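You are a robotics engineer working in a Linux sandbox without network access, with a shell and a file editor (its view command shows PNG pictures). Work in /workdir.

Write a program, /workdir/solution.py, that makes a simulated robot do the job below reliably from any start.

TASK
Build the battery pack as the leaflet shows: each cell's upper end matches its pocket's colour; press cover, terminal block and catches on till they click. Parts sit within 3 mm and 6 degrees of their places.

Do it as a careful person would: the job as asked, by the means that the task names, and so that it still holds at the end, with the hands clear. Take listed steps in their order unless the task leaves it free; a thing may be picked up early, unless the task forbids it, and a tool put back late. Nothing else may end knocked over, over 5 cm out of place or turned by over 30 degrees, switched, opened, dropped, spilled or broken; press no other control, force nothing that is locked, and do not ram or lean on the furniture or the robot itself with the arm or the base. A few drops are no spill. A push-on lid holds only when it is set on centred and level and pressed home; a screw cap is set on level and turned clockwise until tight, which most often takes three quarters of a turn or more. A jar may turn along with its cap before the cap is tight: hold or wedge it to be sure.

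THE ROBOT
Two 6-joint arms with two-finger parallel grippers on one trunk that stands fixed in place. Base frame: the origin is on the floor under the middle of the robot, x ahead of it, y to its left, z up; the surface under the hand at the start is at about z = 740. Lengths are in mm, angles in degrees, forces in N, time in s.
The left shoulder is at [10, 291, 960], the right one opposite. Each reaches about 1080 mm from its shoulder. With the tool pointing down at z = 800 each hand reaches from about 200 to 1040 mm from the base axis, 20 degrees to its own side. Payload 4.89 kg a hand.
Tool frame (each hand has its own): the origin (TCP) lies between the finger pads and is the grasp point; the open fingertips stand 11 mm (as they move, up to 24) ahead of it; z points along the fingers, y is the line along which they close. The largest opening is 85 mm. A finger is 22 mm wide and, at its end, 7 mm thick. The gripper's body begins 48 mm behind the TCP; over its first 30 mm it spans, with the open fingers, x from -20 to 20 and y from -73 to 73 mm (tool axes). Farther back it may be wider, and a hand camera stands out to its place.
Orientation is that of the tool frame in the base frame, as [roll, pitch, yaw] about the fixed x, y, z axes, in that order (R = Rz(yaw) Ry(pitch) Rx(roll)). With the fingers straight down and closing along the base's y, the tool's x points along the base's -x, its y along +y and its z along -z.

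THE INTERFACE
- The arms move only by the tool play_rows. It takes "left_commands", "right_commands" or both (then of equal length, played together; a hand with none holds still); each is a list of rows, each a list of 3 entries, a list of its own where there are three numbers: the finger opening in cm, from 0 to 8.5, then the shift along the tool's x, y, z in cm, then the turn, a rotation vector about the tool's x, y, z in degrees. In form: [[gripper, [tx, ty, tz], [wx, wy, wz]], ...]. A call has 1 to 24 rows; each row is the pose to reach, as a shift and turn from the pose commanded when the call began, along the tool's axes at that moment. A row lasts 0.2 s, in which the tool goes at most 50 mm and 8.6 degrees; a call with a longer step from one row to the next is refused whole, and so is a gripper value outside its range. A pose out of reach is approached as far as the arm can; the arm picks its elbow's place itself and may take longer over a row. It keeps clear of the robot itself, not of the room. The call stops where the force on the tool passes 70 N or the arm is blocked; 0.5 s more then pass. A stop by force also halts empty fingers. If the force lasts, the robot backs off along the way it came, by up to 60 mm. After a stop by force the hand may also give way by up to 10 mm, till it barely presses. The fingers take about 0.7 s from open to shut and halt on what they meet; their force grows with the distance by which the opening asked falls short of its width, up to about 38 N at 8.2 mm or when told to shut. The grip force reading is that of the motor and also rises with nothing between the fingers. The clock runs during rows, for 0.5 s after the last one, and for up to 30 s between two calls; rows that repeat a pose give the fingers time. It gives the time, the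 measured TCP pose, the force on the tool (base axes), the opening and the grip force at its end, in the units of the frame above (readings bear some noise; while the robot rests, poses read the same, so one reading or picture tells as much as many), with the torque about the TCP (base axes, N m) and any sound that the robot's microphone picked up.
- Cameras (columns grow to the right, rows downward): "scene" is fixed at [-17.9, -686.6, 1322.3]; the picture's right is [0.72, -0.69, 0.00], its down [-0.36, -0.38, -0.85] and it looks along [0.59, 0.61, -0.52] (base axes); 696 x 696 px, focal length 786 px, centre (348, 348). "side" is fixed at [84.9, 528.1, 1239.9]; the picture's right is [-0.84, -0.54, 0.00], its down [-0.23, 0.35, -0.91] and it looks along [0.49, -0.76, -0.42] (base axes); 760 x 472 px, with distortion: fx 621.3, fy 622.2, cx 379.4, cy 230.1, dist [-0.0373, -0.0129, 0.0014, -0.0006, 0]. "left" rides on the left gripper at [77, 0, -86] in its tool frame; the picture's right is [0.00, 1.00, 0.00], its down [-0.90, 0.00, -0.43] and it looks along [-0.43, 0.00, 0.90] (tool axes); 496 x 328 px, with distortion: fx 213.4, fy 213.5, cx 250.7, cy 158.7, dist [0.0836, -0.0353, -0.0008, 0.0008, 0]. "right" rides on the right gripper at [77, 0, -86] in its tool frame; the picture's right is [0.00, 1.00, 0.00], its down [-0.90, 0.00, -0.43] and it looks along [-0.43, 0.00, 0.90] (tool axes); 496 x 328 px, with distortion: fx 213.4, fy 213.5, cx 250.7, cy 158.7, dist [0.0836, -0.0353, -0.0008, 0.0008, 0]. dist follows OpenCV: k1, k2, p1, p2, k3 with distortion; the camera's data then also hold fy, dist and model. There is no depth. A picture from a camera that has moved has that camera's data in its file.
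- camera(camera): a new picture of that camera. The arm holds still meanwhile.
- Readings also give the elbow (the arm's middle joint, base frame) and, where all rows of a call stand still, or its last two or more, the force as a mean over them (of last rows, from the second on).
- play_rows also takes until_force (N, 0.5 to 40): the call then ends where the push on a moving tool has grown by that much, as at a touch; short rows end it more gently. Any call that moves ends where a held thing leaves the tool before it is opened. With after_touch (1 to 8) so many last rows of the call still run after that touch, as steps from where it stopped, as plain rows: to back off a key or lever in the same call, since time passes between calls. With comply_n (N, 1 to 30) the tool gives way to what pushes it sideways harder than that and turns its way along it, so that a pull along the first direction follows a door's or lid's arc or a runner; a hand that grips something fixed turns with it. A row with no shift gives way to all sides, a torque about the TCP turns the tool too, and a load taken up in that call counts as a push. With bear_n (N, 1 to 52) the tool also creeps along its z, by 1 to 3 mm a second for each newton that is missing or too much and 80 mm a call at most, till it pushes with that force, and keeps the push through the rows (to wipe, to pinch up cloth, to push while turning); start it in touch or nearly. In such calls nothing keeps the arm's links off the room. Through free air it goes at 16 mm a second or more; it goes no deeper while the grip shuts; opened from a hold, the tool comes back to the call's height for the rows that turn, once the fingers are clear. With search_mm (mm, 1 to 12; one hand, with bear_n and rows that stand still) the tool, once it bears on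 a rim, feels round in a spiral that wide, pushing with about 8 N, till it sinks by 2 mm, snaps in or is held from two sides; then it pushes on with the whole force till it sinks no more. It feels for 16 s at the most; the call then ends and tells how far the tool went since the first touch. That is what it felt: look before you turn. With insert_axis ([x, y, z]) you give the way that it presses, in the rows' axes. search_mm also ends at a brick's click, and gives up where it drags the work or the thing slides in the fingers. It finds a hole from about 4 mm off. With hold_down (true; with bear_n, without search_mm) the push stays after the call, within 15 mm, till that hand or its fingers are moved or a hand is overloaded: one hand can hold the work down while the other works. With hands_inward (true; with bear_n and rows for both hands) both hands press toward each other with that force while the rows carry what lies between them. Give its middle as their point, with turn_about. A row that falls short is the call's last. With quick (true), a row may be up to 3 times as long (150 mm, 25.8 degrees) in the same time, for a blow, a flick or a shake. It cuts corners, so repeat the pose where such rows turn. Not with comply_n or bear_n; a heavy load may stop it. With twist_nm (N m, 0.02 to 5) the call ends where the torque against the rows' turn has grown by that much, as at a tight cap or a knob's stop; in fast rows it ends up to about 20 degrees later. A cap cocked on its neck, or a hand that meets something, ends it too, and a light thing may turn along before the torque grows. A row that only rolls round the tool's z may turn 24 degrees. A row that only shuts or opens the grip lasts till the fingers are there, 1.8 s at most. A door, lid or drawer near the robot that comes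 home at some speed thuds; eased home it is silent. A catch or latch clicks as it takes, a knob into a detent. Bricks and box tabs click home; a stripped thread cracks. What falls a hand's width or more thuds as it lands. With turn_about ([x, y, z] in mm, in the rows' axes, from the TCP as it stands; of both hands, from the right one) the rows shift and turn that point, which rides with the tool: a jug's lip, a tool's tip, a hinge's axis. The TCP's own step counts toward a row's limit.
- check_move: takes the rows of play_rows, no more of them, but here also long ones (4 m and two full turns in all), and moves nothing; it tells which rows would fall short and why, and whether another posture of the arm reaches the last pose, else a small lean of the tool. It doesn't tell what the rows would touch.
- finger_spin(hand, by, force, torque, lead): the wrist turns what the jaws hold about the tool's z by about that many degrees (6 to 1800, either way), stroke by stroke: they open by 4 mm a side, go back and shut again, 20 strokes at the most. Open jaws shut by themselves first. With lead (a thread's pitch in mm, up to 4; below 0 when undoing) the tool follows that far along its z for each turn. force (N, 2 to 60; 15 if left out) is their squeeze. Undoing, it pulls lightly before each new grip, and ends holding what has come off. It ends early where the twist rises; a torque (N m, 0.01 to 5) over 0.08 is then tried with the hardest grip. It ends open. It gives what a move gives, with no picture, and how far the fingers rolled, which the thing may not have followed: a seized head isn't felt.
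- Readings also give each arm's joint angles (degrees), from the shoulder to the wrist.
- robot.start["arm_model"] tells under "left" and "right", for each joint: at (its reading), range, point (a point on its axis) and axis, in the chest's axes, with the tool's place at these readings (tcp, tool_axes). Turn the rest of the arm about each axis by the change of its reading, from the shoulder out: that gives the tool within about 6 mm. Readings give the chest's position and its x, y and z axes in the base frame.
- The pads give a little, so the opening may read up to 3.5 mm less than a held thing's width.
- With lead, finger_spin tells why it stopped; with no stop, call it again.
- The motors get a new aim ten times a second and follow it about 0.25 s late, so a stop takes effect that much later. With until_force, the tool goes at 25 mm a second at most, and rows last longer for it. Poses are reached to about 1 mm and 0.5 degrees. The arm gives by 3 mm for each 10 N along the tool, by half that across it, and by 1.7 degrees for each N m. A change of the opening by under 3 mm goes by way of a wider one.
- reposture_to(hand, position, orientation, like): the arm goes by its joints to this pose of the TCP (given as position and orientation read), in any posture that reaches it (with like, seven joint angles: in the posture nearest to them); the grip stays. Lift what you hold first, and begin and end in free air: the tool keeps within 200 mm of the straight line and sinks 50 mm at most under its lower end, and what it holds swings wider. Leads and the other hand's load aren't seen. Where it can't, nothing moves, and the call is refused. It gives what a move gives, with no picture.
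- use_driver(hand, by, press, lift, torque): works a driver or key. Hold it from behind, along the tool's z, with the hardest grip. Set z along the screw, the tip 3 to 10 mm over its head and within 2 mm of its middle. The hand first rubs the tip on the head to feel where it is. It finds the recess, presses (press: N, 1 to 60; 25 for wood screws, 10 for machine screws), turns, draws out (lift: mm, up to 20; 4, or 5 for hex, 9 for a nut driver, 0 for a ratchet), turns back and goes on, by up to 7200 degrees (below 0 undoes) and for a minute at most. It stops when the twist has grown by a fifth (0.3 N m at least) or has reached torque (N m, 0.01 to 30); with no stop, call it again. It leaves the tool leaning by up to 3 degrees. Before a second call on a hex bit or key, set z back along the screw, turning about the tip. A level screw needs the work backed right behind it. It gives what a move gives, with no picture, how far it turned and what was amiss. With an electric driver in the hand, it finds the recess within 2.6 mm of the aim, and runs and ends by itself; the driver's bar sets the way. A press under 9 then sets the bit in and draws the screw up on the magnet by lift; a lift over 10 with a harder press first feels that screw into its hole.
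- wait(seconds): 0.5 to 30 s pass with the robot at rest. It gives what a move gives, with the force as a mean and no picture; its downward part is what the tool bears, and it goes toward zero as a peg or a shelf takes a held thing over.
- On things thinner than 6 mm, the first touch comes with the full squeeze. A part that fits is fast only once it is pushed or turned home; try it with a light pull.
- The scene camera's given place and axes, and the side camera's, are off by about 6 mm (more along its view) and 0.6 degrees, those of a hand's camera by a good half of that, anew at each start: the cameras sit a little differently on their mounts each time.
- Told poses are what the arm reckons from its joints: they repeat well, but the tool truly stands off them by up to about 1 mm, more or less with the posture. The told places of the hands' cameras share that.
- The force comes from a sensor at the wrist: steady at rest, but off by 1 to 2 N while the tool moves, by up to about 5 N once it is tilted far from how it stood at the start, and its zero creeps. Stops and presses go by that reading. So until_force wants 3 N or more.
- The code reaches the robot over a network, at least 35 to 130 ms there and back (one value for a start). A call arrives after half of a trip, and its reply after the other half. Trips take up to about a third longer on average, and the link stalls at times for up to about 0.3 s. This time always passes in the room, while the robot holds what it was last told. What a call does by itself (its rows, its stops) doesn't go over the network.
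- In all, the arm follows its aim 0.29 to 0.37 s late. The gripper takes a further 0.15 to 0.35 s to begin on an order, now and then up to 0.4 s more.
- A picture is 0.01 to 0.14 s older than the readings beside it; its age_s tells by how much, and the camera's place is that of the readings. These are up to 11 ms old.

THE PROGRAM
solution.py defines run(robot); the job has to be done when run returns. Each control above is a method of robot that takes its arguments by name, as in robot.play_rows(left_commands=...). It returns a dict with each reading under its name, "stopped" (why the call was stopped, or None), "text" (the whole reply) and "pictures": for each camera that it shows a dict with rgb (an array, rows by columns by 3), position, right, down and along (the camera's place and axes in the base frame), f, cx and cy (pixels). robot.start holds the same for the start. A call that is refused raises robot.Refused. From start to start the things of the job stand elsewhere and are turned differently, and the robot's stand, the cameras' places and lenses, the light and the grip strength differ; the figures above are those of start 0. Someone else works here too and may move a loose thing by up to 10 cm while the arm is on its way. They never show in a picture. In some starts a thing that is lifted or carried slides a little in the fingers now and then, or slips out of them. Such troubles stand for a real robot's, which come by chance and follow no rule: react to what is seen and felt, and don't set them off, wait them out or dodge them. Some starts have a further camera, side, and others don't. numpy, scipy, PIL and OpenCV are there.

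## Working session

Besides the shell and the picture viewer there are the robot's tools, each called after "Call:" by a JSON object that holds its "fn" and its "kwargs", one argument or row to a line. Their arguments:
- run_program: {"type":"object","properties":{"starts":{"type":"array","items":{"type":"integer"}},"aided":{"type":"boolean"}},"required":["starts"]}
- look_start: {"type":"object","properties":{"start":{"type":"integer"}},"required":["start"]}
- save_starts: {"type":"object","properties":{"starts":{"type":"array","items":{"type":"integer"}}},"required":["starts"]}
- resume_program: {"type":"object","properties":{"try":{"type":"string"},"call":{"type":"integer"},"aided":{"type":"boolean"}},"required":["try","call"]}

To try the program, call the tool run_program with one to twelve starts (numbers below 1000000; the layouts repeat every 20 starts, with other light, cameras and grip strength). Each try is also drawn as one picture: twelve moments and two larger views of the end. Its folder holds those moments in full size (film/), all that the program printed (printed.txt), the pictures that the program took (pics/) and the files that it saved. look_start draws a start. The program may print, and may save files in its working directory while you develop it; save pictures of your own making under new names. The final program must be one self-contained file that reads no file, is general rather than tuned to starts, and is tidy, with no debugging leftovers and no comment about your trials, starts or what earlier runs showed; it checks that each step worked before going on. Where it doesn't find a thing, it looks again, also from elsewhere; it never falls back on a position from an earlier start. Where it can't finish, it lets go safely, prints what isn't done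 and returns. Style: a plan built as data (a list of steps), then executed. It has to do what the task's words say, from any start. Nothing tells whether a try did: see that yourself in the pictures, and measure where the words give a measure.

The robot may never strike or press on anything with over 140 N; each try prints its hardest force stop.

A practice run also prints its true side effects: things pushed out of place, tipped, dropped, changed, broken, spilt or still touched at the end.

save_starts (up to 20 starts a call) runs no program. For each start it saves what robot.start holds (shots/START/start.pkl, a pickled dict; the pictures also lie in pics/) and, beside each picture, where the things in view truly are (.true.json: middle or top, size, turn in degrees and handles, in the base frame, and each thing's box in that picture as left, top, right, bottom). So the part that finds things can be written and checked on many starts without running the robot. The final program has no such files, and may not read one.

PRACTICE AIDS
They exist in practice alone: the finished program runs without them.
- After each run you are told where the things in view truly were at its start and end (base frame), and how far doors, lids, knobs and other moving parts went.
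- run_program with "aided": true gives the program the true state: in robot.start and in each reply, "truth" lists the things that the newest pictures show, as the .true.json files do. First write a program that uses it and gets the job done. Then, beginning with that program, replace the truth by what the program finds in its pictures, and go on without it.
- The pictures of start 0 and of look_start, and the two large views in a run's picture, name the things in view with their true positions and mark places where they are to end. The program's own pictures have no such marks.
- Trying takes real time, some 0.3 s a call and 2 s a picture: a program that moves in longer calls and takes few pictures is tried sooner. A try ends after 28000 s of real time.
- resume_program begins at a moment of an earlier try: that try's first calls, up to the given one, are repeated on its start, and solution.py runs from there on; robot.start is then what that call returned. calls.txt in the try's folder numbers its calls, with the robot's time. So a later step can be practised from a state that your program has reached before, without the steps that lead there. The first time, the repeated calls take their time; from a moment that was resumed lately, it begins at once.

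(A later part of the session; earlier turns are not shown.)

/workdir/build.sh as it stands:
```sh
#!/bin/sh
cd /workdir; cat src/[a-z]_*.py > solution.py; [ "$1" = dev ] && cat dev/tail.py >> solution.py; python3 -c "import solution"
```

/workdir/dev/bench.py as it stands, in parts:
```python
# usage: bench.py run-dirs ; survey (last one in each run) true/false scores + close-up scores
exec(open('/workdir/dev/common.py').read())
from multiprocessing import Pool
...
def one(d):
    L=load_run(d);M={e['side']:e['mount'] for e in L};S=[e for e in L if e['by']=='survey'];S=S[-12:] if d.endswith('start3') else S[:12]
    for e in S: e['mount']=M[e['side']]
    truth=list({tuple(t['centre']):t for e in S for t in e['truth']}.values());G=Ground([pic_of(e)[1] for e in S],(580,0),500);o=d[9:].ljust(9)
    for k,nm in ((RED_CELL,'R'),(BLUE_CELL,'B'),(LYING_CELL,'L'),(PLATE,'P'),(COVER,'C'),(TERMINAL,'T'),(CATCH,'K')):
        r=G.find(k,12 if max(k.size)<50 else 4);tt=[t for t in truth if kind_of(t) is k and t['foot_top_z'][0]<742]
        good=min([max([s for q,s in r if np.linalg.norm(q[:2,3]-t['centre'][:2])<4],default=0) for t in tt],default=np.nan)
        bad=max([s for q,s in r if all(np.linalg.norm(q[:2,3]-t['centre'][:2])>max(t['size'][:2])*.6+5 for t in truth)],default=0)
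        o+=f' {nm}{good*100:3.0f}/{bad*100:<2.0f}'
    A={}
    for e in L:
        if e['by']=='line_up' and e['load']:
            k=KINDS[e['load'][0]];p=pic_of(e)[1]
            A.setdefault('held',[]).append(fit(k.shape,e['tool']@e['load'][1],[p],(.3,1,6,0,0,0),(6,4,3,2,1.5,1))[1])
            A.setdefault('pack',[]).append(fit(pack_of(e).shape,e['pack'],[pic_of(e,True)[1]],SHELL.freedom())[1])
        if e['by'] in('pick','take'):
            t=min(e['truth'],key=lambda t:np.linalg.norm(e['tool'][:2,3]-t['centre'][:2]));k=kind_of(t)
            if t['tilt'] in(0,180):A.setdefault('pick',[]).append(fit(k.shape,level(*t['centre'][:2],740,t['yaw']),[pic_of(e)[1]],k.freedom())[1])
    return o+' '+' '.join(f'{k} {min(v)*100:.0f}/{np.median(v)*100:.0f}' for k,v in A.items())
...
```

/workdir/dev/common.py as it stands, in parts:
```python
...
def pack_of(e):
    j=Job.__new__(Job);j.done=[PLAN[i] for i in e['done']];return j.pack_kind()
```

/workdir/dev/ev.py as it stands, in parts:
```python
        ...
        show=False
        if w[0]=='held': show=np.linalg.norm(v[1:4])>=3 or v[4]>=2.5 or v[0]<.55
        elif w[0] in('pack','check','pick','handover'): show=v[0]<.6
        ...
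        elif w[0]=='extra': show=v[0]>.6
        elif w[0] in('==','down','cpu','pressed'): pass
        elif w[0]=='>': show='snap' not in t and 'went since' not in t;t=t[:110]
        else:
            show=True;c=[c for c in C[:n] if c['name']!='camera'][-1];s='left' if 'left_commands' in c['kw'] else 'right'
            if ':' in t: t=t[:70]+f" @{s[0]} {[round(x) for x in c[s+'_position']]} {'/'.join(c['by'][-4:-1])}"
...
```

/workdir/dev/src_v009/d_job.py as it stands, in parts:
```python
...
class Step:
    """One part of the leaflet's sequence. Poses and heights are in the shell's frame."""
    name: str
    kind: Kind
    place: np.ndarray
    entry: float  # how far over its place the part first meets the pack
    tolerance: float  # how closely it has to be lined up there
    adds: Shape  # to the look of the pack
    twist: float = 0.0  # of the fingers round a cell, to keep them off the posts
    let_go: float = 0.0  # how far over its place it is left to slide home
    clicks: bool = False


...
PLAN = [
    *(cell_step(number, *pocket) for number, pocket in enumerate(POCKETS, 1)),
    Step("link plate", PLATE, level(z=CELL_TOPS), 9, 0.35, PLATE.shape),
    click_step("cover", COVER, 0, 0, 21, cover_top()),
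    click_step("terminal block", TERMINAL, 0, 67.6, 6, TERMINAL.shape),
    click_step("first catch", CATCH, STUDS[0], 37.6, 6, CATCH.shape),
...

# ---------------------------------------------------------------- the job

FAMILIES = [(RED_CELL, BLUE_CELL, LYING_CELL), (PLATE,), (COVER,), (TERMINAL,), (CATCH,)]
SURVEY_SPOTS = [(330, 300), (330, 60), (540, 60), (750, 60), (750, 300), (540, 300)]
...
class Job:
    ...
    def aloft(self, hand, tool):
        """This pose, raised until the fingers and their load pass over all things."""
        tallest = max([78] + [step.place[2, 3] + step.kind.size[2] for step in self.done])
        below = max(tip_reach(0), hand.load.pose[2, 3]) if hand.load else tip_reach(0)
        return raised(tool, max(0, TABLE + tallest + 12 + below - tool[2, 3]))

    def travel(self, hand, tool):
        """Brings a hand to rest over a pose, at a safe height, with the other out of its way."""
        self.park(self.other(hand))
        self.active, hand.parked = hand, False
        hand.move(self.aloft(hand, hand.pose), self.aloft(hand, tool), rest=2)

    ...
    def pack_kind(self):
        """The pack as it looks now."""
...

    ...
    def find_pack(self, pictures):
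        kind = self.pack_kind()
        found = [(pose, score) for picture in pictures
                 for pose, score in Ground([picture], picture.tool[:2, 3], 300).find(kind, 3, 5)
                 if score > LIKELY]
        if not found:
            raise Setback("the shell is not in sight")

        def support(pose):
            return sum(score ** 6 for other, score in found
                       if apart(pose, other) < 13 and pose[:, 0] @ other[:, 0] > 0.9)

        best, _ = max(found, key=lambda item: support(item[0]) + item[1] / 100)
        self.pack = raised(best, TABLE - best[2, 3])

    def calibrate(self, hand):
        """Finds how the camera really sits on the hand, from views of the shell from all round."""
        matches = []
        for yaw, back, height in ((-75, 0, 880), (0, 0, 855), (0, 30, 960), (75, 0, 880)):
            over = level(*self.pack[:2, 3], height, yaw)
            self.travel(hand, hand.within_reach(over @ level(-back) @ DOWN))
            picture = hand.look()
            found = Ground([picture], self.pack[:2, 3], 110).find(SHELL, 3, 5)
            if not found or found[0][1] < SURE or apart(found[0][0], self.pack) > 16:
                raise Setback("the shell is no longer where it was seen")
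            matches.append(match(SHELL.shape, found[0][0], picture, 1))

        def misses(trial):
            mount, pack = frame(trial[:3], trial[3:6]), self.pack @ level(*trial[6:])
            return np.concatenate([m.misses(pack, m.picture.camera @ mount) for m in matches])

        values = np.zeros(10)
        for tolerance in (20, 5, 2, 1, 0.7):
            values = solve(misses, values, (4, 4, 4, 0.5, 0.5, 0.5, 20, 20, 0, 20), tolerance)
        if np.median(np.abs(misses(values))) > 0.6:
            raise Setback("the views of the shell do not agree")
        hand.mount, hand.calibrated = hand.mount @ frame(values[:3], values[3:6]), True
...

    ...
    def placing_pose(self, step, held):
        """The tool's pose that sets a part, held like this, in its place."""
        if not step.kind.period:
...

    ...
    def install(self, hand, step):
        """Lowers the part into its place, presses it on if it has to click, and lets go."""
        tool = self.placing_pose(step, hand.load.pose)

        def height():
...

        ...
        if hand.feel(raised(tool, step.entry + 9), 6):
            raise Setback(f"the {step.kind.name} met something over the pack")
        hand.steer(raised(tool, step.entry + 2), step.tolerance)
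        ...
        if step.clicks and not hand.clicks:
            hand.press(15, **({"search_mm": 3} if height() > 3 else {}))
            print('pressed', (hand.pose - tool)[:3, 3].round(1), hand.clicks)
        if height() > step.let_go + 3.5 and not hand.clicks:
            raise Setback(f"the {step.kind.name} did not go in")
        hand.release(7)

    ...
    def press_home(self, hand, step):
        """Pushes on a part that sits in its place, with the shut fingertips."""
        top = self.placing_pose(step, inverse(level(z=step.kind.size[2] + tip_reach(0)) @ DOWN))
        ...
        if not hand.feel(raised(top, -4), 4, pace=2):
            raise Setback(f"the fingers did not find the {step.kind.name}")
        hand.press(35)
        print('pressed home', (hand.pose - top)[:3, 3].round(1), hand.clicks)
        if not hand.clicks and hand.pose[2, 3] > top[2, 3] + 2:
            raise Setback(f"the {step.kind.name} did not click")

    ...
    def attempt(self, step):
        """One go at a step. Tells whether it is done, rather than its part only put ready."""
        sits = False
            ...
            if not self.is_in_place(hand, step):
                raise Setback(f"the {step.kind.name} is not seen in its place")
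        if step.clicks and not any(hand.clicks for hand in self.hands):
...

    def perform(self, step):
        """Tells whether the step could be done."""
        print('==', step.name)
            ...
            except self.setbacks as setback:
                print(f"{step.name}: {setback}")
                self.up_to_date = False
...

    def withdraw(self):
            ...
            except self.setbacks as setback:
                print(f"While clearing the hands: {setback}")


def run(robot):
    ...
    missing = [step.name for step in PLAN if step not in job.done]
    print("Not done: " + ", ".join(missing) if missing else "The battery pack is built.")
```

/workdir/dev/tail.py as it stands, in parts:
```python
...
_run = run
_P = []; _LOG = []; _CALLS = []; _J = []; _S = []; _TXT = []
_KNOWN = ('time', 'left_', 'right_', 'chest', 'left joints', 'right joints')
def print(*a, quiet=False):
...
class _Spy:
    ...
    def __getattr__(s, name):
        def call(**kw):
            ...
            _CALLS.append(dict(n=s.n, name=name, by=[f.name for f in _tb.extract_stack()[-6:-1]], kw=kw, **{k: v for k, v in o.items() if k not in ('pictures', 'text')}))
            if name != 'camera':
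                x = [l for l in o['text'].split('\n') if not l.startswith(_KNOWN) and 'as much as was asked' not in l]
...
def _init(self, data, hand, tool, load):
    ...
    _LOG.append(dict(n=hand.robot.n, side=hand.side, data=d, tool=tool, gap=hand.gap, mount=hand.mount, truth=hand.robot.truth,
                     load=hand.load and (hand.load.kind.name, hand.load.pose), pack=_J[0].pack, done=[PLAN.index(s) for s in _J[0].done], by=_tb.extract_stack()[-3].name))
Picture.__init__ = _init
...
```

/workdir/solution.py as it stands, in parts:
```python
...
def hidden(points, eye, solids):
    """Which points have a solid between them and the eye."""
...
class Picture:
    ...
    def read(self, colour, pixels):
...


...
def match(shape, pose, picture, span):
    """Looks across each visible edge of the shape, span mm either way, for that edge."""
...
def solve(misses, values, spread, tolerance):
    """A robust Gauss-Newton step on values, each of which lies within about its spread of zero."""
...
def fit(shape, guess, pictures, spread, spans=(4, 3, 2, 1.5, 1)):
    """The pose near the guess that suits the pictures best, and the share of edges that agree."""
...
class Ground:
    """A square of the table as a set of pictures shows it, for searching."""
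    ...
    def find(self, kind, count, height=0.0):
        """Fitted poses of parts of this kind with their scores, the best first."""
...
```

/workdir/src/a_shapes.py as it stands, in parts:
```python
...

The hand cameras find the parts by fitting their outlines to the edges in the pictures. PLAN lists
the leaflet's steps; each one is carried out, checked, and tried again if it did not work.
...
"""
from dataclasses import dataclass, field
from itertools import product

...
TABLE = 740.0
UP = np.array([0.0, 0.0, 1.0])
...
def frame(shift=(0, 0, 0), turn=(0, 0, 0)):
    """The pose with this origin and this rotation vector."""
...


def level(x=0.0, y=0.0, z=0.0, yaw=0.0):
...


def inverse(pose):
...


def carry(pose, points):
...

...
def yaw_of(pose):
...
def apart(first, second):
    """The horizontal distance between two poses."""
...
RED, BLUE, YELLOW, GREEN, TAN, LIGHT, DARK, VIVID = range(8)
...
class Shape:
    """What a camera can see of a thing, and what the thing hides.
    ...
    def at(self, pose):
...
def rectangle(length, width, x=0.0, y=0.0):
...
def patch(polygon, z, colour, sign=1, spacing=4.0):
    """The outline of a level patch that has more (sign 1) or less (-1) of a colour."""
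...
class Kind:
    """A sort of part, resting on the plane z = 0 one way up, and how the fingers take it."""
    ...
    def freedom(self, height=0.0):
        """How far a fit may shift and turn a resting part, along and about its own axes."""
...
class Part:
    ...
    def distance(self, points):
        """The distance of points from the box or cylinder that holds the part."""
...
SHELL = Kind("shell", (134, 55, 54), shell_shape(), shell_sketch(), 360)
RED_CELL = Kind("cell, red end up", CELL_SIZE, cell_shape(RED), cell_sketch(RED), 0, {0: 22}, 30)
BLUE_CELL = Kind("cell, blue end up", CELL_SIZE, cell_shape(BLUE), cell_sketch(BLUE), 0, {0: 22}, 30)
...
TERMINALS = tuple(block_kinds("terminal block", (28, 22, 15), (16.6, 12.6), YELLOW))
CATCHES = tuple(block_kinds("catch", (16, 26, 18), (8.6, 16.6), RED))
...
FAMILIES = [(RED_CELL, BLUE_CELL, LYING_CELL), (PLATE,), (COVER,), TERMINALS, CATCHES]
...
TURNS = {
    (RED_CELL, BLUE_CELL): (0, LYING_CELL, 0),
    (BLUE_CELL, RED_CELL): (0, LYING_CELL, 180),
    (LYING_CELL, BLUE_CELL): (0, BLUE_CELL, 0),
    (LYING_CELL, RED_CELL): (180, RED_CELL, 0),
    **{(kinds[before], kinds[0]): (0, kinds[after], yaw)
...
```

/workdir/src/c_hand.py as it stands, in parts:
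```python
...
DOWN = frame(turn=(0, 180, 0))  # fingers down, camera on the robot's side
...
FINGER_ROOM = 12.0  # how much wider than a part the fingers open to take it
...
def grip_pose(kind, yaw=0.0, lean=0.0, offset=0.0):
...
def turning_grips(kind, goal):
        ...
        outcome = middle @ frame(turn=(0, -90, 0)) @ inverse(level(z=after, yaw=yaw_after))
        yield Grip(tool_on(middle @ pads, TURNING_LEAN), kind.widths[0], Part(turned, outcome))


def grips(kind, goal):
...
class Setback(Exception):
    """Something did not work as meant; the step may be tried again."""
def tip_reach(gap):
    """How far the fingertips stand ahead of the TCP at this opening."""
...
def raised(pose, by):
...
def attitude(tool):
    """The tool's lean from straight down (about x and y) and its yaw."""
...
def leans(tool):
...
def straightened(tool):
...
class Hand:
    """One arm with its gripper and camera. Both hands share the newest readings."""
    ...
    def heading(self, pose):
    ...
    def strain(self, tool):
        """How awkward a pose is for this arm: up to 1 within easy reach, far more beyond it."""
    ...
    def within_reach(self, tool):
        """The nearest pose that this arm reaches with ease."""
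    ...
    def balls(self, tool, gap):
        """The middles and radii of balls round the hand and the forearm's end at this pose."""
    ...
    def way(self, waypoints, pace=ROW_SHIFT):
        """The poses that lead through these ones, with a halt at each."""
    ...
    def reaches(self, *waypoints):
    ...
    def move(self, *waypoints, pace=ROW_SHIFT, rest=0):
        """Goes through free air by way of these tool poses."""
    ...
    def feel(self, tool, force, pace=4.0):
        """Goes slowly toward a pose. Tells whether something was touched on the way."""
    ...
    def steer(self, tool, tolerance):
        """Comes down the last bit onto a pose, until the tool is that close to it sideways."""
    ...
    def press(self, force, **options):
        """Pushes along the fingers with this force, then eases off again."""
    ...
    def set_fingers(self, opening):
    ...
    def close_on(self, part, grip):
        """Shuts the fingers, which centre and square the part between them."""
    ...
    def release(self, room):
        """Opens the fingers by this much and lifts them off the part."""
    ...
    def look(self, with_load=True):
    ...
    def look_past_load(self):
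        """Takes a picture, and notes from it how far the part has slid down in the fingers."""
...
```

```bash
cd /workdir && sed -i 's/TURNING_LEAN), kind.widths\[0\], Part(turned, outcome))/TURNING_LEAN), kind.widths[yaw % 180],\n                   Part(turned, outcome))/' src/c_hand.py && python3 - <<'EOF'
s=open('src/d_job.py').read()
a=s.index('\n\n# ---------------------------------------------------------------- the job')
open('src/d_plan.py','w').write(s[:a])
EOF
rm src/d_job.py
cat > src/e_place.py <<'EOF'


# ---------------------------------------------------------------- the workplace

SURE, LIKELY = 0.6, 0.45  # the share of a shape's edges that has to agree with the pictures
CLUTTER_HEIGHT = 65.0  # assumed at the edge of things that are no part of the job


def family_of(kind):
    return next(family for family in FAMILIES if kind in family)


def turns_needed(kind, goal):
    return 0 if kind is goal else 1 + turns_needed(TURNS[kind, goal][1], goal)


class Workplace:
    """What is known of the table: the pack, the loose parts, and where other things are."""

    def __init__(self):
        self.done = []
        self.pack = Part(SHELL, None)
        self.loose = []
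        self.clutter = None
        self.spots = []  # among the parts, and so surely on the table

    def add_to_pack(self, step):
        self.done.append(step)
        before = self.pack.kind
        shape = before.shape + step.adds.at(step.place)
        sketch = before.sketch + step.kind.sketch.at(step.place)
        shown = ~hidden(sketch.edges[:, 0] + 3 * UP, 1e4 * UP, shape.solids)
        height = max(before.size[2], step.place[2, 3] + step.kind.size[2])
        self.pack.kind = Kind("pack", (*before.size[:2], height), shape,
                              Shape(sketch.edges[shown], sketch.colours[shown]), 360)

    def find_pack(self, pictures):
        grounds = (Ground([picture], picture.tool[:2, 3], 300) for picture in pictures)
        found = [(pose, score) for ground in grounds
                 for pose, score in ground.find(self.pack.kind, 3, 5) if score > LIKELY]
        if not found:
            raise Setback("the shell is not in sight")

        def support(pose):
            return sum(score ** 6 for other, score in found
                       if apart(pose, other) < 13 and pose[:, 0] @ other[:, 0] > 0.9)

        best, _ = max(found, key=lambda item: support(item[0]) + item[1] / 100)
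        self.pack.pose = raised(best, TABLE - best[2, 3])

    def find_parts(self, pictures):
        """Finds as many parts of each family as are still needed, and what else stands about."""
        ground = Ground(pictures, (580, 0), 500)
        wanted = Counter(family_of(step.kind) for step in PLAN if step not in self.done)
        found = [(score, Part(kind, pose)) for family in wanted for kind in family
                 for pose, score in ground.find(kind, wanted[family] + 6) if score > LIKELY]
        things = [self.pack]
        for score, part in sorted(found, key=lambda item: -item[0]):
            alone = all(thing.distance([part.pose[:3, 3]])[0] > 5 for thing in things)
            if alone: print('found' if wanted[family_of(part.kind)] else 'extra', part.kind.name, round(score, 2), part.pose[:2, 3].round(), quiet=True)
            if alone and wanted[family_of(part.kind)]:
                wanted[family_of(part.kind)] -= 1
                things.append(part)
        self.loose = things[1:]
        clutter = np.insert(ground.clutter(), 2, TABLE, axis=1)
        unexplained = np.min([thing.distance(clutter) for thing in things], 0) > 22
        self.clutter = KDTree(clutter[unexplained, :2])
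        self.spots = self.spots or [(a.pose[:3, 3] + b.pose[:3, 3]) / 2
                                    for a, b in combinations(things, 2)]

    def room(self, points, apart_from=None):
        """The distance of points from the nearest thing on the table."""
        unknown = np.hypot(self.clutter.query(points[:, :2])[0],
                           np.maximum(points[:, 2] - TABLE - CLUTTER_HEIGHT, 0))
        return np.min([unknown] + [thing.distance(points) for thing in (self.pack, *self.loose)
                                   if thing is not apart_from], 0)

    def crowding(self, middles, radii, apart_from=None):
        """How close balls come to things, or hang over unknown ones: 0 with room to spare."""
        closeness = np.clip(1 - (self.room(middles, apart_from) - radii) / 10, 0, 2)
        overhang = self.clutter.query(middles[:, :2])[0] < radii
        return float((closeness ** 2).sum() + overhang @ radii / 50)


def refit(part, picture, least):
    """Makes a part's pose exact from a close view, and checks that it is still there."""
    pose, score = fit(part.kind.shape, part.pose, [picture], part.kind.freedom())
    print('pack' if least == LIKELY else 'pick', round(score, 2), part.pose[:2, 3].round(), round(apart(pose, part.pose), 1), picture.hand.side, part.kind.name)
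    if score < least or apart(pose, part.pose) > 6:
        raise Setback(f"the {part.kind.name} is no longer where it was seen")
    part.pose = pose


def identify(part, pictures):
    part.examined = True
EOF
cat > src/f_job.py <<'EOF'


# ---------------------------------------------------------------- the job

SURVEY_SPOTS = [(330, 300), (330, 60), (540, 60), (750, 60), (750, 300), (540, 300)]
SURVEY_YAWS = (0, 30, -30)
SURVEY_HEIGHT = 1045.0
MAX_YAW = 150.0
MAX_GOES, MAX_SETBACKS = 20, 7  # for one step


class Job:
    def __init__(self, robot):
        readings = dict(robot.start)
        self.hands = [Hand(robot, side, readings) for side in ("left", "right")]
        self.active = self.hands[0]
        self.setbacks = (Setback, robot.Refused)
        self.table = Workplace()
        self.pack = self.table.pack
        self.surveys = 0
        self.up_to_date = False

    # -- moving about

    def other(self, hand):
        return self.hands[hand is self.hands[0]]

    def handiest(self, part):
        return min(self.hands, key=lambda hand: hand.strain(part.pose @ DOWN)
                   + 0.3 * (hand is not self.active))

    def aloft(self, hand, tool):
        """This pose, raised until the fingers and their load pass over all things."""
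        lowest = tool[2, 3] - tip_reach(0)
        if hand.load:
            middle = hand.load.kind.size[2] / 2
            lowest = min(lowest, carry(tool @ hand.load.pose, middle * UP)[2] - middle)
        return raised(tool, max(0, TABLE + max(78, self.pack.kind.size[2]) + 12 - lowest))

    def route(self, hand, tool):
        """The waypoints to above a pose; between them the hand hangs straight."""
        stops = [hand.pose, *(straightened(end) for end in (hand.pose, tool) if leans(end)), tool]
        return [self.aloft(hand, stop) for stop in stops]

    def park(self, hand):
        if not hand.parked:
            hand.move(*self.route(hand, level(540, 520 * hand.outward, 1130) @ DOWN))
            hand.parked = True

    def travel(self, hand, tool):
        """Brings a hand to rest over a pose, at a safe height, with the other out of its way."""
        self.park(self.other(hand))
        self.active, hand.parked = hand, False
        hand.move(*self.route(hand, tool), rest=2)

    def choose(self, options, aim):
        """The cheapest of the options (cost, hand, tool pose, ...) that its arm can get to."""
        for _, hand, tool, *rest in sorted(options, key=lambda option: option[0])[:60]:
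            self.park(self.other(hand))
            if hand.reaches(*self.route(hand, tool), tool):
                print('chose', aim, round(_, 2), hand.side, tool[:3, 3].round(), attitude(tool).round())
                return hand, tool, *rest
        raise Setback(f"no arm reaches {aim}")

    def effort(self, hand, part, tool, width):
        """How unhandy it is to have the open fingers round a part in this pose."""
        yaw = abs(attitude(tool)[2])
        if yaw > MAX_YAW:
            return np.inf
        return (self.table.crowding(*hand.balls(tool, width + FINGER_ROOM), part)
                + hand.strain(tool) + 0.3 * (yaw / 90) ** 2)

    def clear_hands(self):
        """Lifts the hands from wherever they are, and has them put down what they hold."""
        self.active.move(raised(self.active.pose, 35), pace=15)
        if self.active.load:
            self.set_down(self.active, self.active.load.kind)

    # -- finding things

    def survey(self):
        """Pictures of the whole workplace from high above it, from other sides each time."""
        pictures = []
        yaw = SURVEY_YAWS[self.surveys % len(SURVEY_YAWS)]
        self.surveys += 1
        for hand in (self.active, self.other(self.active)):
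            self.travel(hand, level(*hand.pose[:2, 3], SURVEY_HEIGHT, attitude(hand.pose)[2]) @ DOWN)
            hand.opening = 85.0
            for x, y in SURVEY_SPOTS:
                self.travel(hand, level(x, y * hand.outward, SURVEY_HEIGHT, yaw) @ DOWN)
                pictures.append(hand.look())
        return pictures

    def calibrate(self, hand):
        """Finds how the camera really sits on the hand, from views of the shell from all round."""
        shell, matches = self.pack.pose, []
        for yaw, back, height in ((-75, 0, 880), (0, 0, 855), (0, 30, 960), (75, 0, 880)):
            over = level(*shell[:2, 3], height, yaw)
            self.travel(hand, hand.within_reach(over @ level(-back) @ DOWN))
            picture = hand.look()
            found = Ground([picture], shell[:2, 3], 110).find(SHELL, 3, 5)
            if not found or found[0][1] < SURE or apart(found[0][0], shell) > 16:
                raise Setback("the shell is no longer where it was seen")
            matches.append(match(SHELL.shape, found[0][0], picture, 1))

        def misses(trial):
            mount, pose = frame(trial[:3], trial[3:6]), shell @ level(*trial[6:])
            return np.concatenate([m.misses(pose, m.picture.camera @ mount) for m in matches])

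        values = np.zeros(10)
        for tolerance in (20, 5, 2, 1, 0.7):
            values = solve(misses, values, (4, 4, 4, 0.5, 0.5, 0.5, 20, 20, 0, 20), tolerance)
        if np.median(np.abs(misses(values))) > 0.6:
            raise Setback("the views of the shell do not agree")
        hand.mount, hand.calibrated = hand.mount @ frame(values[:3], values[3:6]), True
        self.pack.pose = shell @ level(*values[6:])

    def take_stock(self):
        self.clear_hands()
        pictures = self.survey()
        self.table.find_pack(pictures)
        for hand in (self.active, self.other(self.active)):
            if not hand.calibrated:
                self.calibrate(hand)
        self.table.find_parts(pictures)
        self.up_to_date = True

    def examine(self, part):
        """Looks at a block closely from three sides, to tell which way up it is."""
        hand, pictures = self.handiest(part), []
        hand.opening = 55.0
        for yaw in (-90, 0, 90):
            views = [hand.within_reach(level(*part.pose[:2, 3], TABLE + z, yaw) @ level(-20) @ DOWN)
                     for z in range(70, 170, 15)]
            view = min(views, key=lambda view: view[2, 3] / 200
                       + self.table.crowding(*hand.balls(view, hand.opening)))
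            self.travel(hand, view)
            hand.feel(view, 7)
            pictures.append(hand.look())
        identify(part, pictures)

    # -- taking a part and putting it down

    def placing_pose(self, step, held):
        """The tool's pose that sets a part, held like this, in its place."""
        if not step.kind.period:
            held = held @ level(yaw=attitude(inverse(held))[2] - step.twist)
        tools = [self.pack.pose @ step.place @ level(yaw=yaw) @ inverse(held) for yaw in (0, 180)]
        return min(tools, key=lambda tool: abs(attitude(tool)[2]))

    def ways_to_take(self, part, step):
        """Options for choose: cost, hand, tool pose, part and grip."""
        target = self.pack.pose @ step.place @ DOWN
        for grip, hand in product(grips(part.kind, step.kind), self.hands):
            if not (grip.detour and part.put_ready):
                tool = part.pose @ grip.tool
                cost = (self.effort(hand, part, tool, grip.width) + min(5, hand.strain(target))
                        + 20 * turns_needed(part.kind, step.kind) + 2 * grip.detour
                        + apart(tool, part.pose) / 10 + 0.3 * (hand is not self.active))
                yield cost, hand, tool, part, grip

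    def take(self, step):
        """Picks up the part that is most easily made ready for a step. Returns hand and grip."""
        parts = [part for part in self.table.loose if part.kind in family_of(step.kind)]
        if not parts:
            raise Setback(f"no {step.kind.name} is in sight")
        for part in parts:
            if part.kind.socket is not None and not part.examined:
                self.examine(part)
        hand, tool, part, grip = self.choose(
            (way for part in parts for way in self.ways_to_take(part, step)), "the part")
        hand.opening = grip.width + FINGER_ROOM
        self.travel(hand, hand.within_reach(straightened(tool) @ level(-12)))
        refit(part, hand.look(), SURE)
        tool = part.pose @ grip.tool
        hand.move(self.aloft(hand, tool))
        if hand.feel(raised(tool, 15), 7) or hand.feel(tool, 7):
            raise Setback(f"the fingers met something beside the {part.kind.name}")
        hand.close_on(part, grip)
        self.table.loose.remove(part)
        hand.move(raised(hand.pose, 10), pace=5)
        return hand, grip

    def ways_to_set_down(self, hand, goal):
        """Options for choose: places with room for the held part, and for taking it again."""
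        kind, held = hand.load.kind, inverse(hand.load.pose)
        outline = patch(rectangle(*kind.size[:2]), 0, LIGHT, spacing=20).edges[:, 0]
        options = []
        for spot, swing in product(self.table.spots, (-80, -50, 0, 50, 80)):
            part = Part(kind, level(*spot, hand.heading(level(*spot)) + swing - attitude(held)[2]))
            room = min(50, self.table.room(carry(part.pose, outline)).min())
            options.append((self.effort(hand, part, part.pose @ held, hand.gap) + 10 - room / 5
                            + apart(part.pose, hand.pose) / 400, part))
        next_grips = [grip for grip in grips(kind, goal) if not grip.detour]
        builder = self.handiest(self.pack)
        for cost, part in sorted(options, key=lambda option: option[0]
                                 + builder.strain(option[1].pose @ DOWN))[:60]:
            cost += min(self.effort(builder, part, part.pose @ grip.tool, grip.width)
                        for grip in next_grips)
            yield cost, hand, part.pose @ held, part

    def set_down(self, hand, goal):
        _, tool, part = self.choose(self.ways_to_set_down(hand, goal), "a free place")
        self.travel(hand, tool)
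        if hand.feel(raised(tool, 12), 7):
            raise Setback(f"the place chosen for the {part.kind.name} was not free")
        touched = hand.feel(raised(tool, -6), 4, pace=2)
        print('put', touched, (hand.pose - tool)[:3, 3].round(1), part.pose[:2, 3].round(1), round(yaw_of(part.pose)))
        hand.release(FINGER_ROOM)
        part.put_ready = True
        self.table.loose.append(part)

    # -- fitting a part

    def viewpoints(self, hand, tool):
        """Options for choose: poses near this one from which the camera sees much of the pack."""
        pack, carried = self.pack.kind.shape.at(self.pack.pose), hand.outline()
        for x, y in product((0, -30, -60), (0, -45, 45, -90, 90)):
            view = self.aloft(hand, hand.within_reach(tool @ level(x, y)))
            solids = pack.solids + carried.at(view).solids
            seen = ~hidden(pack.edges[:, 0], (view @ hand.mount)[:3, 3], solids)
            remoteness = apart(view, tool) / 200 + (view[0, 3] - tool[0, 3]) / 600
            yield seen.sum() * (remoteness - 1), hand, view

    def install(self, hand, step):
        """Lowers the part into its place, presses it on if it has to click, and lets go."""
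        views = self.viewpoints(hand, self.placing_pose(step, hand.load.pose))
        self.travel(*self.choose(views, "the pack"))
        refit(self.pack, hand.look_past_load(), LIKELY)
        tool = self.placing_pose(step, hand.load.pose)

        def height():
            return hand.pose[2, 3] - tool[2, 3]

        hand.move(self.aloft(hand, tool))
        if hand.feel(raised(tool, step.entry + 9), 6):
            raise Setback(f"the {step.kind.name} met something over the pack")
        hand.steer(raised(tool, step.entry + 2), step.tolerance)
        touched = hand.feel(raised(tool, step.let_go or -3), 4, pace=2)
        print('down', touched, (hand.pose - tool)[:3, 3].round(1), hand.clicks)
        if step.clicks and not hand.clicks:
            hand.press(15, **({"search_mm": 3} if height() > 3 else {}))
            print('pressed', (hand.pose - tool)[:3, 3].round(1), hand.clicks)
        if height() > max(step.let_go + 3.5, 0.6 * step.entry) and not hand.clicks:
            raise Setback(f"the {step.kind.name} did not go in")
        hand.release(7)

    def is_in_place(self, step):
        hand = self.handiest(self.pack)
        tool = self.placing_pose(step, inverse(grip_pose(step.kind)))
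        self.travel(hand, hand.within_reach(tool @ level(-20)))
        place = self.pack.pose @ step.place
        around = Shape(solids=self.pack.kind.shape.at(inverse(step.place)).solids)
        pose, score = fit(step.kind.shape + around, place, [hand.look()], step.kind.freedom())
        print('check', round(score, 2), (inverse(place) @ pose)[:2, 3].round(1))
        return score > SURE and apart(pose, place) < 4

    def press_home(self, hand, step):
        """Pushes on a part that sits in its place, with the shut fingertips."""
        top = self.placing_pose(step, inverse(level(z=step.kind.size[2] + tip_reach(0)) @ DOWN))
        self.travel(hand, raised(top, 20))
        hand.set_fingers(0.0)
        if not hand.feel(raised(top, -4), 4, pace=2):
            raise Setback(f"the fingers did not find the {step.kind.name}")
        hand.press(35)
        print('pressed home', (hand.pose - top)[:3, 3].round(1), hand.clicks)
        if not hand.clicks and hand.pose[2, 3] > top[2, 3] + 2:
            raise Setback(f"the {step.kind.name} did not click")

    # -- the steps

    def attempt(self, step):
        """One go at a step. Tells whether it is done, rather than its part only put ready."""
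        sits = False
        if not self.up_to_date:
            self.take_stock()
            sits = self.surveys > 1 and self.is_in_place(step)
        if not sits:
            hand, grip = self.take(step)
            overstretched = hand.strain(self.pack.pose @ step.place @ DOWN) > 1
            if grip.detour or leans(grip.tool) or (overstretched and hand is not self.handiest(self.pack)):
                self.set_down(hand, step.kind)
                return False
            self.install(hand, step)
            if not self.is_in_place(step):
                raise Setback(f"the {step.kind.name} is not seen in its place")
        if step.clicks and not any(hand.clicks for hand in self.hands):
            self.press_home(self.active, step)
        return True

    def perform(self, step):
        """Tells whether the step could be done."""
        print('==', step.name)
        for hand in self.hands:
            hand.clicks = 0
        setbacks = 0
        for _ in range(MAX_GOES):
            try:
                if self.attempt(step):
                    self.table.add_to_pack(step)
                    return True
            except self.setbacks as setback:
                print(f"{step.name}: {setback}")
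                self.up_to_date = False
                setbacks += 1
                if setbacks == MAX_SETBACKS:
                    break
        return False

    def withdraw(self):
        for action in (self.clear_hands, lambda: self.park(self.active)):
            try:
                action()
            except self.setbacks as setback:
                print(f"While clearing the hands: {setback}")


def run(robot):
    job = Job(robot)
    for step in PLAN:
        if not job.perform(step):
            break
    job.withdraw()
    missing = [step.name for step in PLAN if step not in job.table.done]
    print("Not done: " + ", ".join(missing) if missing else "The battery pack is built.")
EOF
sed -i 's/^from dataclasses import dataclass, field/from collections import Counter\nfrom dataclasses import dataclass, field/; s/^from itertools import product/from itertools import combinations, product/' src/a_shapes.py
python3 - <<'EOF'
s=open('dev/tail.py').read()
s=s.replace("pack=_J[0].pack, done=[PLAN.index(s) for s in _J[0].done]","pack=_J[0].pack.pose, done=[PLAN.index(s) for s in _J[0].table.done], tag=_TAG[0]").replace("_P = [];","_TAG = [None]; _P = [];")
s=s.replace("if name != 'camera':","if name != 'camera' and 'every row is in reach' not in o['text']:")
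open('dev/tail.py','w').write(s)
s=open('dev/common.py').read()
s=s.replace("j=Job.__new__(Job);j.done=[PLAN[i] for i in e['done']];return j.pack_kind()","w=Workplace();[w.add_to_pack(PLAN[i]) for i in e['done']];return w.pack.kind")
open('dev/common.py','w').write(s)
s=open('dev/ev.py').read()
s=s.replace("('==','down','cpu','pressed')","('==','down','cpu','pressed','chose','put')").replace("show=np.linalg.norm(v[1:4])>=3 or v[4]>=2.5 or v[0]<.55","show=abs(v[1])>2").replace("c['name']!='camera'","c['name']=='play_rows'")
open('dev/ev.py','w').write(s)
s=open('dev/bench.py').read()
s=s.replace("e['by']=='line_up'","e['by'] in('line_up','look_past_load')")
open('dev/bench.py','w').write(s)
EOF
cat > dev/x_turn.py <<'EOF'

for _k in (TERMINALS, CATCHES):
    TURNS[_k[0], _k[1]] = (0, _k[1], 180); TURNS[_k[0], _k[2]] = (90, _k[2], 180); TURNS[_k[1], _k[3]] = (180, _k[3], 0)
SURE = 0.4
def _run(robot):
    job = Job(robot); job.take_stock(); T = job.table
    for fam, seq in (((RED_CELL, BLUE_CELL), (1,)), (CATCHES, (1, 3, 0, 2, 0)), (TERMINALS, (2, 0, 1, 3, 0))):
        part = min((p for p in T.loose if p.kind in family_of(fam[0]) and (p.kind.period or p.kind is fam[0])), key=lambda p: apart(p.pose, level(480, -100)))
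        if part.kind is not fam[0]: print('survey kind', part.kind.name); part.kind = fam[0]
        for goal in seq:
            while part.kind is not fam[goal]:
                step = Step('x', fam[goal], level(), 0, 0, None)
                job.ways_to_take = lambda p, s: Job.ways_to_take(job, p, s) if p is part else []
                for p in T.loose: p.examined = p is not part
                _TAG[0] = (FAMILIES.index(family_of(part.kind)), family_of(part.kind).index(part.kind), part.pose)
                hand, grip = job.take(step); job.set_down(hand, fam[goal]); part = T.loose[-1]
EOF
./build.sh dev && cat dev/x_turn.py >> solution.py && python3 -c "import solution" && python3 dev/bench.py runs/009_start*
```

```text
start1    R 82/32 B 67/17 Lnan/32 P 87/0  C 85/40 T 77/42 K 91/54 pick 81/99 held 56/78 pack 56/83
start17   R 81/49 B 70/42 Lnan/34 P 89/0  C 89/27 T 89/33 K 87/54 pick 90/97 held 75/86 pack 67/83
start18   R 83/33 B 68/11 Lnan/5  P 92/0  C 83/20 T 88/37 K 90/38 pick 92/99 held 73/81 pack 67/82
start3    Rnan/31 Bnan/14 L 73/33 P 80/0  C 76/17 T 84/29 K 80/43 pick 95/97 held 78/86 pack 71/84
start4    R 81/35 B 73/24 Lnan/29 P 90/0  C 84/0  T 79/32 K 86/45 pick 82/97 held 44/78 pack 70/80
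start5    R 85/40 B 74/22 Lnan/4  P 95/0  C 90/29 T 84/40 K 90/38 pick 80/95 held 48/84 pack 66/82
start6    R 92/40 B 77/0  Lnan/15 P 89/0  C 90/24 T 84/41 K 89/45 pick 80/96 held 75/88 pack 69/80
start7    R 85/36 B 65/21 Lnan/23 P 89/0  C 92/27 T 71/35 K 84/0  pick 95/97 held 17/69 pack 77/83
start8    R 86/42 B 70/1  Lnan/22 P 96/0  C 97/27 T 75/46 K 94/46 pick 85/95 held 31/71 pack 65/83
start9    R 92/61 B 81/47 Lnan/36 P 95/0  C 77/0  T 88/34 K 85/51 pick 75/97 held 67/88 pack 67/83
```

Call:
{"fn": "run_program", "kwargs": {
  "starts": [7,18],
  "aided": true
}}

```text
start 7: the program ran to its end; ended at 722 s after 317 calls; force stops 0; side effects: none; picture: runs/011_start7/film.png
truly, at the start (base frame, mm): battery shell middle [443.0, -37.0, 767.0], turned 177.0 degrees; battery cell middle [586.0, 66.0, 761.0], turned 14.0 degrees; battery cell middle [663.0, 72.0, 761.0], turned 71.0 degrees; battery cell middle [372.0, 94.0, 761.0], turned -104.0 degrees; battery cell middle [585.0, 12.0, 761.0], turned -59.0 degrees; battery cell middle [580.0, 179.0, 761.0], turned 79.0 degrees; battery cell middle [688.0, -31.0, 761.0], turned 6.0 degrees; battery cell middle [532.0, 37.0, 761.0], turned 111.0 degrees; battery cell middle [330.0, 7.0, 761.0], turned 152.0 degrees; battery cell middle [499.0, 256.0, 761.0], turned 116.0 degrees; battery cell middle [423.0, 183.0, 761.0], turned 164.0 degrees; link plate middle [361.0, -202.0, 747.0], turned -119.0 degrees; battery cover middle [568.0, -191.0, 777.0], turned -81.0 degrees; terminal block middle [678.0, -244.0, 747.0], turned -92.0 degrees; release catch middle [620.0, -29.0, 749.0], turned -95.0 degrees; release catch middle [661.0, -193.0, 749.0], turned 115.0 degrees
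truly, at the end (base frame, mm): battery shell middle [443.0, -37.0, 767.0], turned 177.0 degrees; battery cell middle [586.0, 66.0, 761.0], turned 14.0 degrees; battery cell middle [663.0, 72.0, 761.0], turned 71.0 degrees; battery cell middle [372.0, 94.0, 761.0], turned -104.0 degrees; battery cell middle [346.0, -99.0, 761.0], turned -46.0 degrees; battery cell middle [580.0, 179.0, 761.0], turned 79.0 degrees; battery cell middle [688.0, -31.0, 761.0], turned 6.0 degrees; battery cell middle [532.0, 37.0, 761.0], turned 111.0 degrees; battery cell middle [330.0, 7.0, 761.0], turned 152.0 degrees; battery cell middle [500.0, 259.0, 761.0], turned 116.0 degrees; battery cell middle [423.0, 183.0, 761.0], turned 164.0 degrees; link plate middle [361.0, -202.0, 747.0], turned -119.0 degrees; battery cover middle [568.0, -191.0, 777.0], turned -81.0 degrees; terminal block middle [502.0, 112.0, 747.0], turned 9.0 degrees; release catch middle [465.0, -198.0, 749.0], turned -46.0 degrees; release catch middle [661.0, -193.0, 749.0], turned 115.0 degrees
 317 Traceback (most recent call last):
  File "solution.py", line 1328, in run
    try: _run(_S[0])
         ~~~~^^^^^^^
  File "solution.py", line 1347, in _run
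    hand, grip = job.take(step); job.set_down(hand, fam[goal]); part = T.loose[-1]
                 ~~~~~~~~^^^^^^
  File "solution.py", line 1142, in take
    refit(part, hand.look(), SURE)
    ~~~~~^^^^^^^^^^^^^^^^^^^^^^^^^
  File "solution.py", line 963, in refit
    raise Setback(f"the {part.kind.name} is no longer where it was seen")
<run_path>.Setback: the terminal block on its side is no longer where it was seen

start 18: the program ran to its end; ended at 949 s after 428 calls; force stops 0; side effects: none; picture: runs/011_start18/film.png
truly, at the start (base frame, mm): battery shell middle [317.0, 334.0, 767.0], turned -111.0 degrees; battery cell middle [479.0, 39.0, 761.0], turned -28.0 degrees; battery cell middle [579.0, 201.0, 761.0], turned 125.0 degrees; battery cell middle [554.0, 280.0, 761.0], turned -103.0 degrees; battery cell middle [390.0, 180.0, 761.0], turned -87.0 degrees; battery cell middle [522.0, 236.0, 761.0], turned 121.0 degrees; battery cell middle [564.0, 156.0, 761.0], turned 13.0 degrees; battery cell middle [436.0, 237.0, 761.0], turned 55.0 degrees; battery cell middle [513.0, -33.0, 761.0], turned 75.0 degrees; battery cell middle [484.0, 350.0, 761.0], turned 78.0 degrees; battery cell middle [294.0, -101.0, 761.0], turned -6.0 degrees; link plate middle [321.0, 52.0, 747.0], turned 158.0 degrees; battery cover middle [429.0, -93.0, 777.0], turned -115.0 degrees; terminal block middle [592.0, 77.0, 747.0], turned -156.0 degrees; release catch middle [438.0, 119.0, 749.0], turned -42.0 degrees; release catch middle [330.0, 160.0, 749.0], turned -179.0 degrees
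truly, at the end (base frame, mm): battery shell middle [317.0, 334.0, 767.0], turned -111.0 degrees; battery cell middle [479.0, 39.0, 761.0], turned -28.0 degrees; battery cell middle [579.0, 201.0, 761.0], turned 125.0 degrees; battery cell middle [554.0, 280.0, 761.0], turned -103.0 degrees; battery cell middle [390.0, 180.0, 761.0], turned -87.0 degrees; battery cell middle [522.0, 236.0, 761.0], turned 121.0 degrees; battery cell middle [565.0, 157.0, 761.0], turned 14.0 degrees; battery cell middle [436.0, 237.0, 761.0], turned 55.0 degrees; battery cell middle [553.0, 23.0, 761.0], turned 103.0 degrees; battery cell middle [484.0, 350.0, 761.0], turned 78.0 degrees; battery cell middle [294.0, -101.0, 761.0], turned -6.0 degrees; link plate middle [321.0, 52.0, 747.0], turned 158.0 degrees; battery cover middle [429.0, -93.0, 777.0], turned -115.0 degrees; terminal block middle [424.0, 90.0, 747.0], turned 54.0 degrees; release catch middle [455.0, 181.0, 749.0], turned 159.0 degrees; release catch middle [330.0, 160.0, 749.0], turned -179.0 degrees
```

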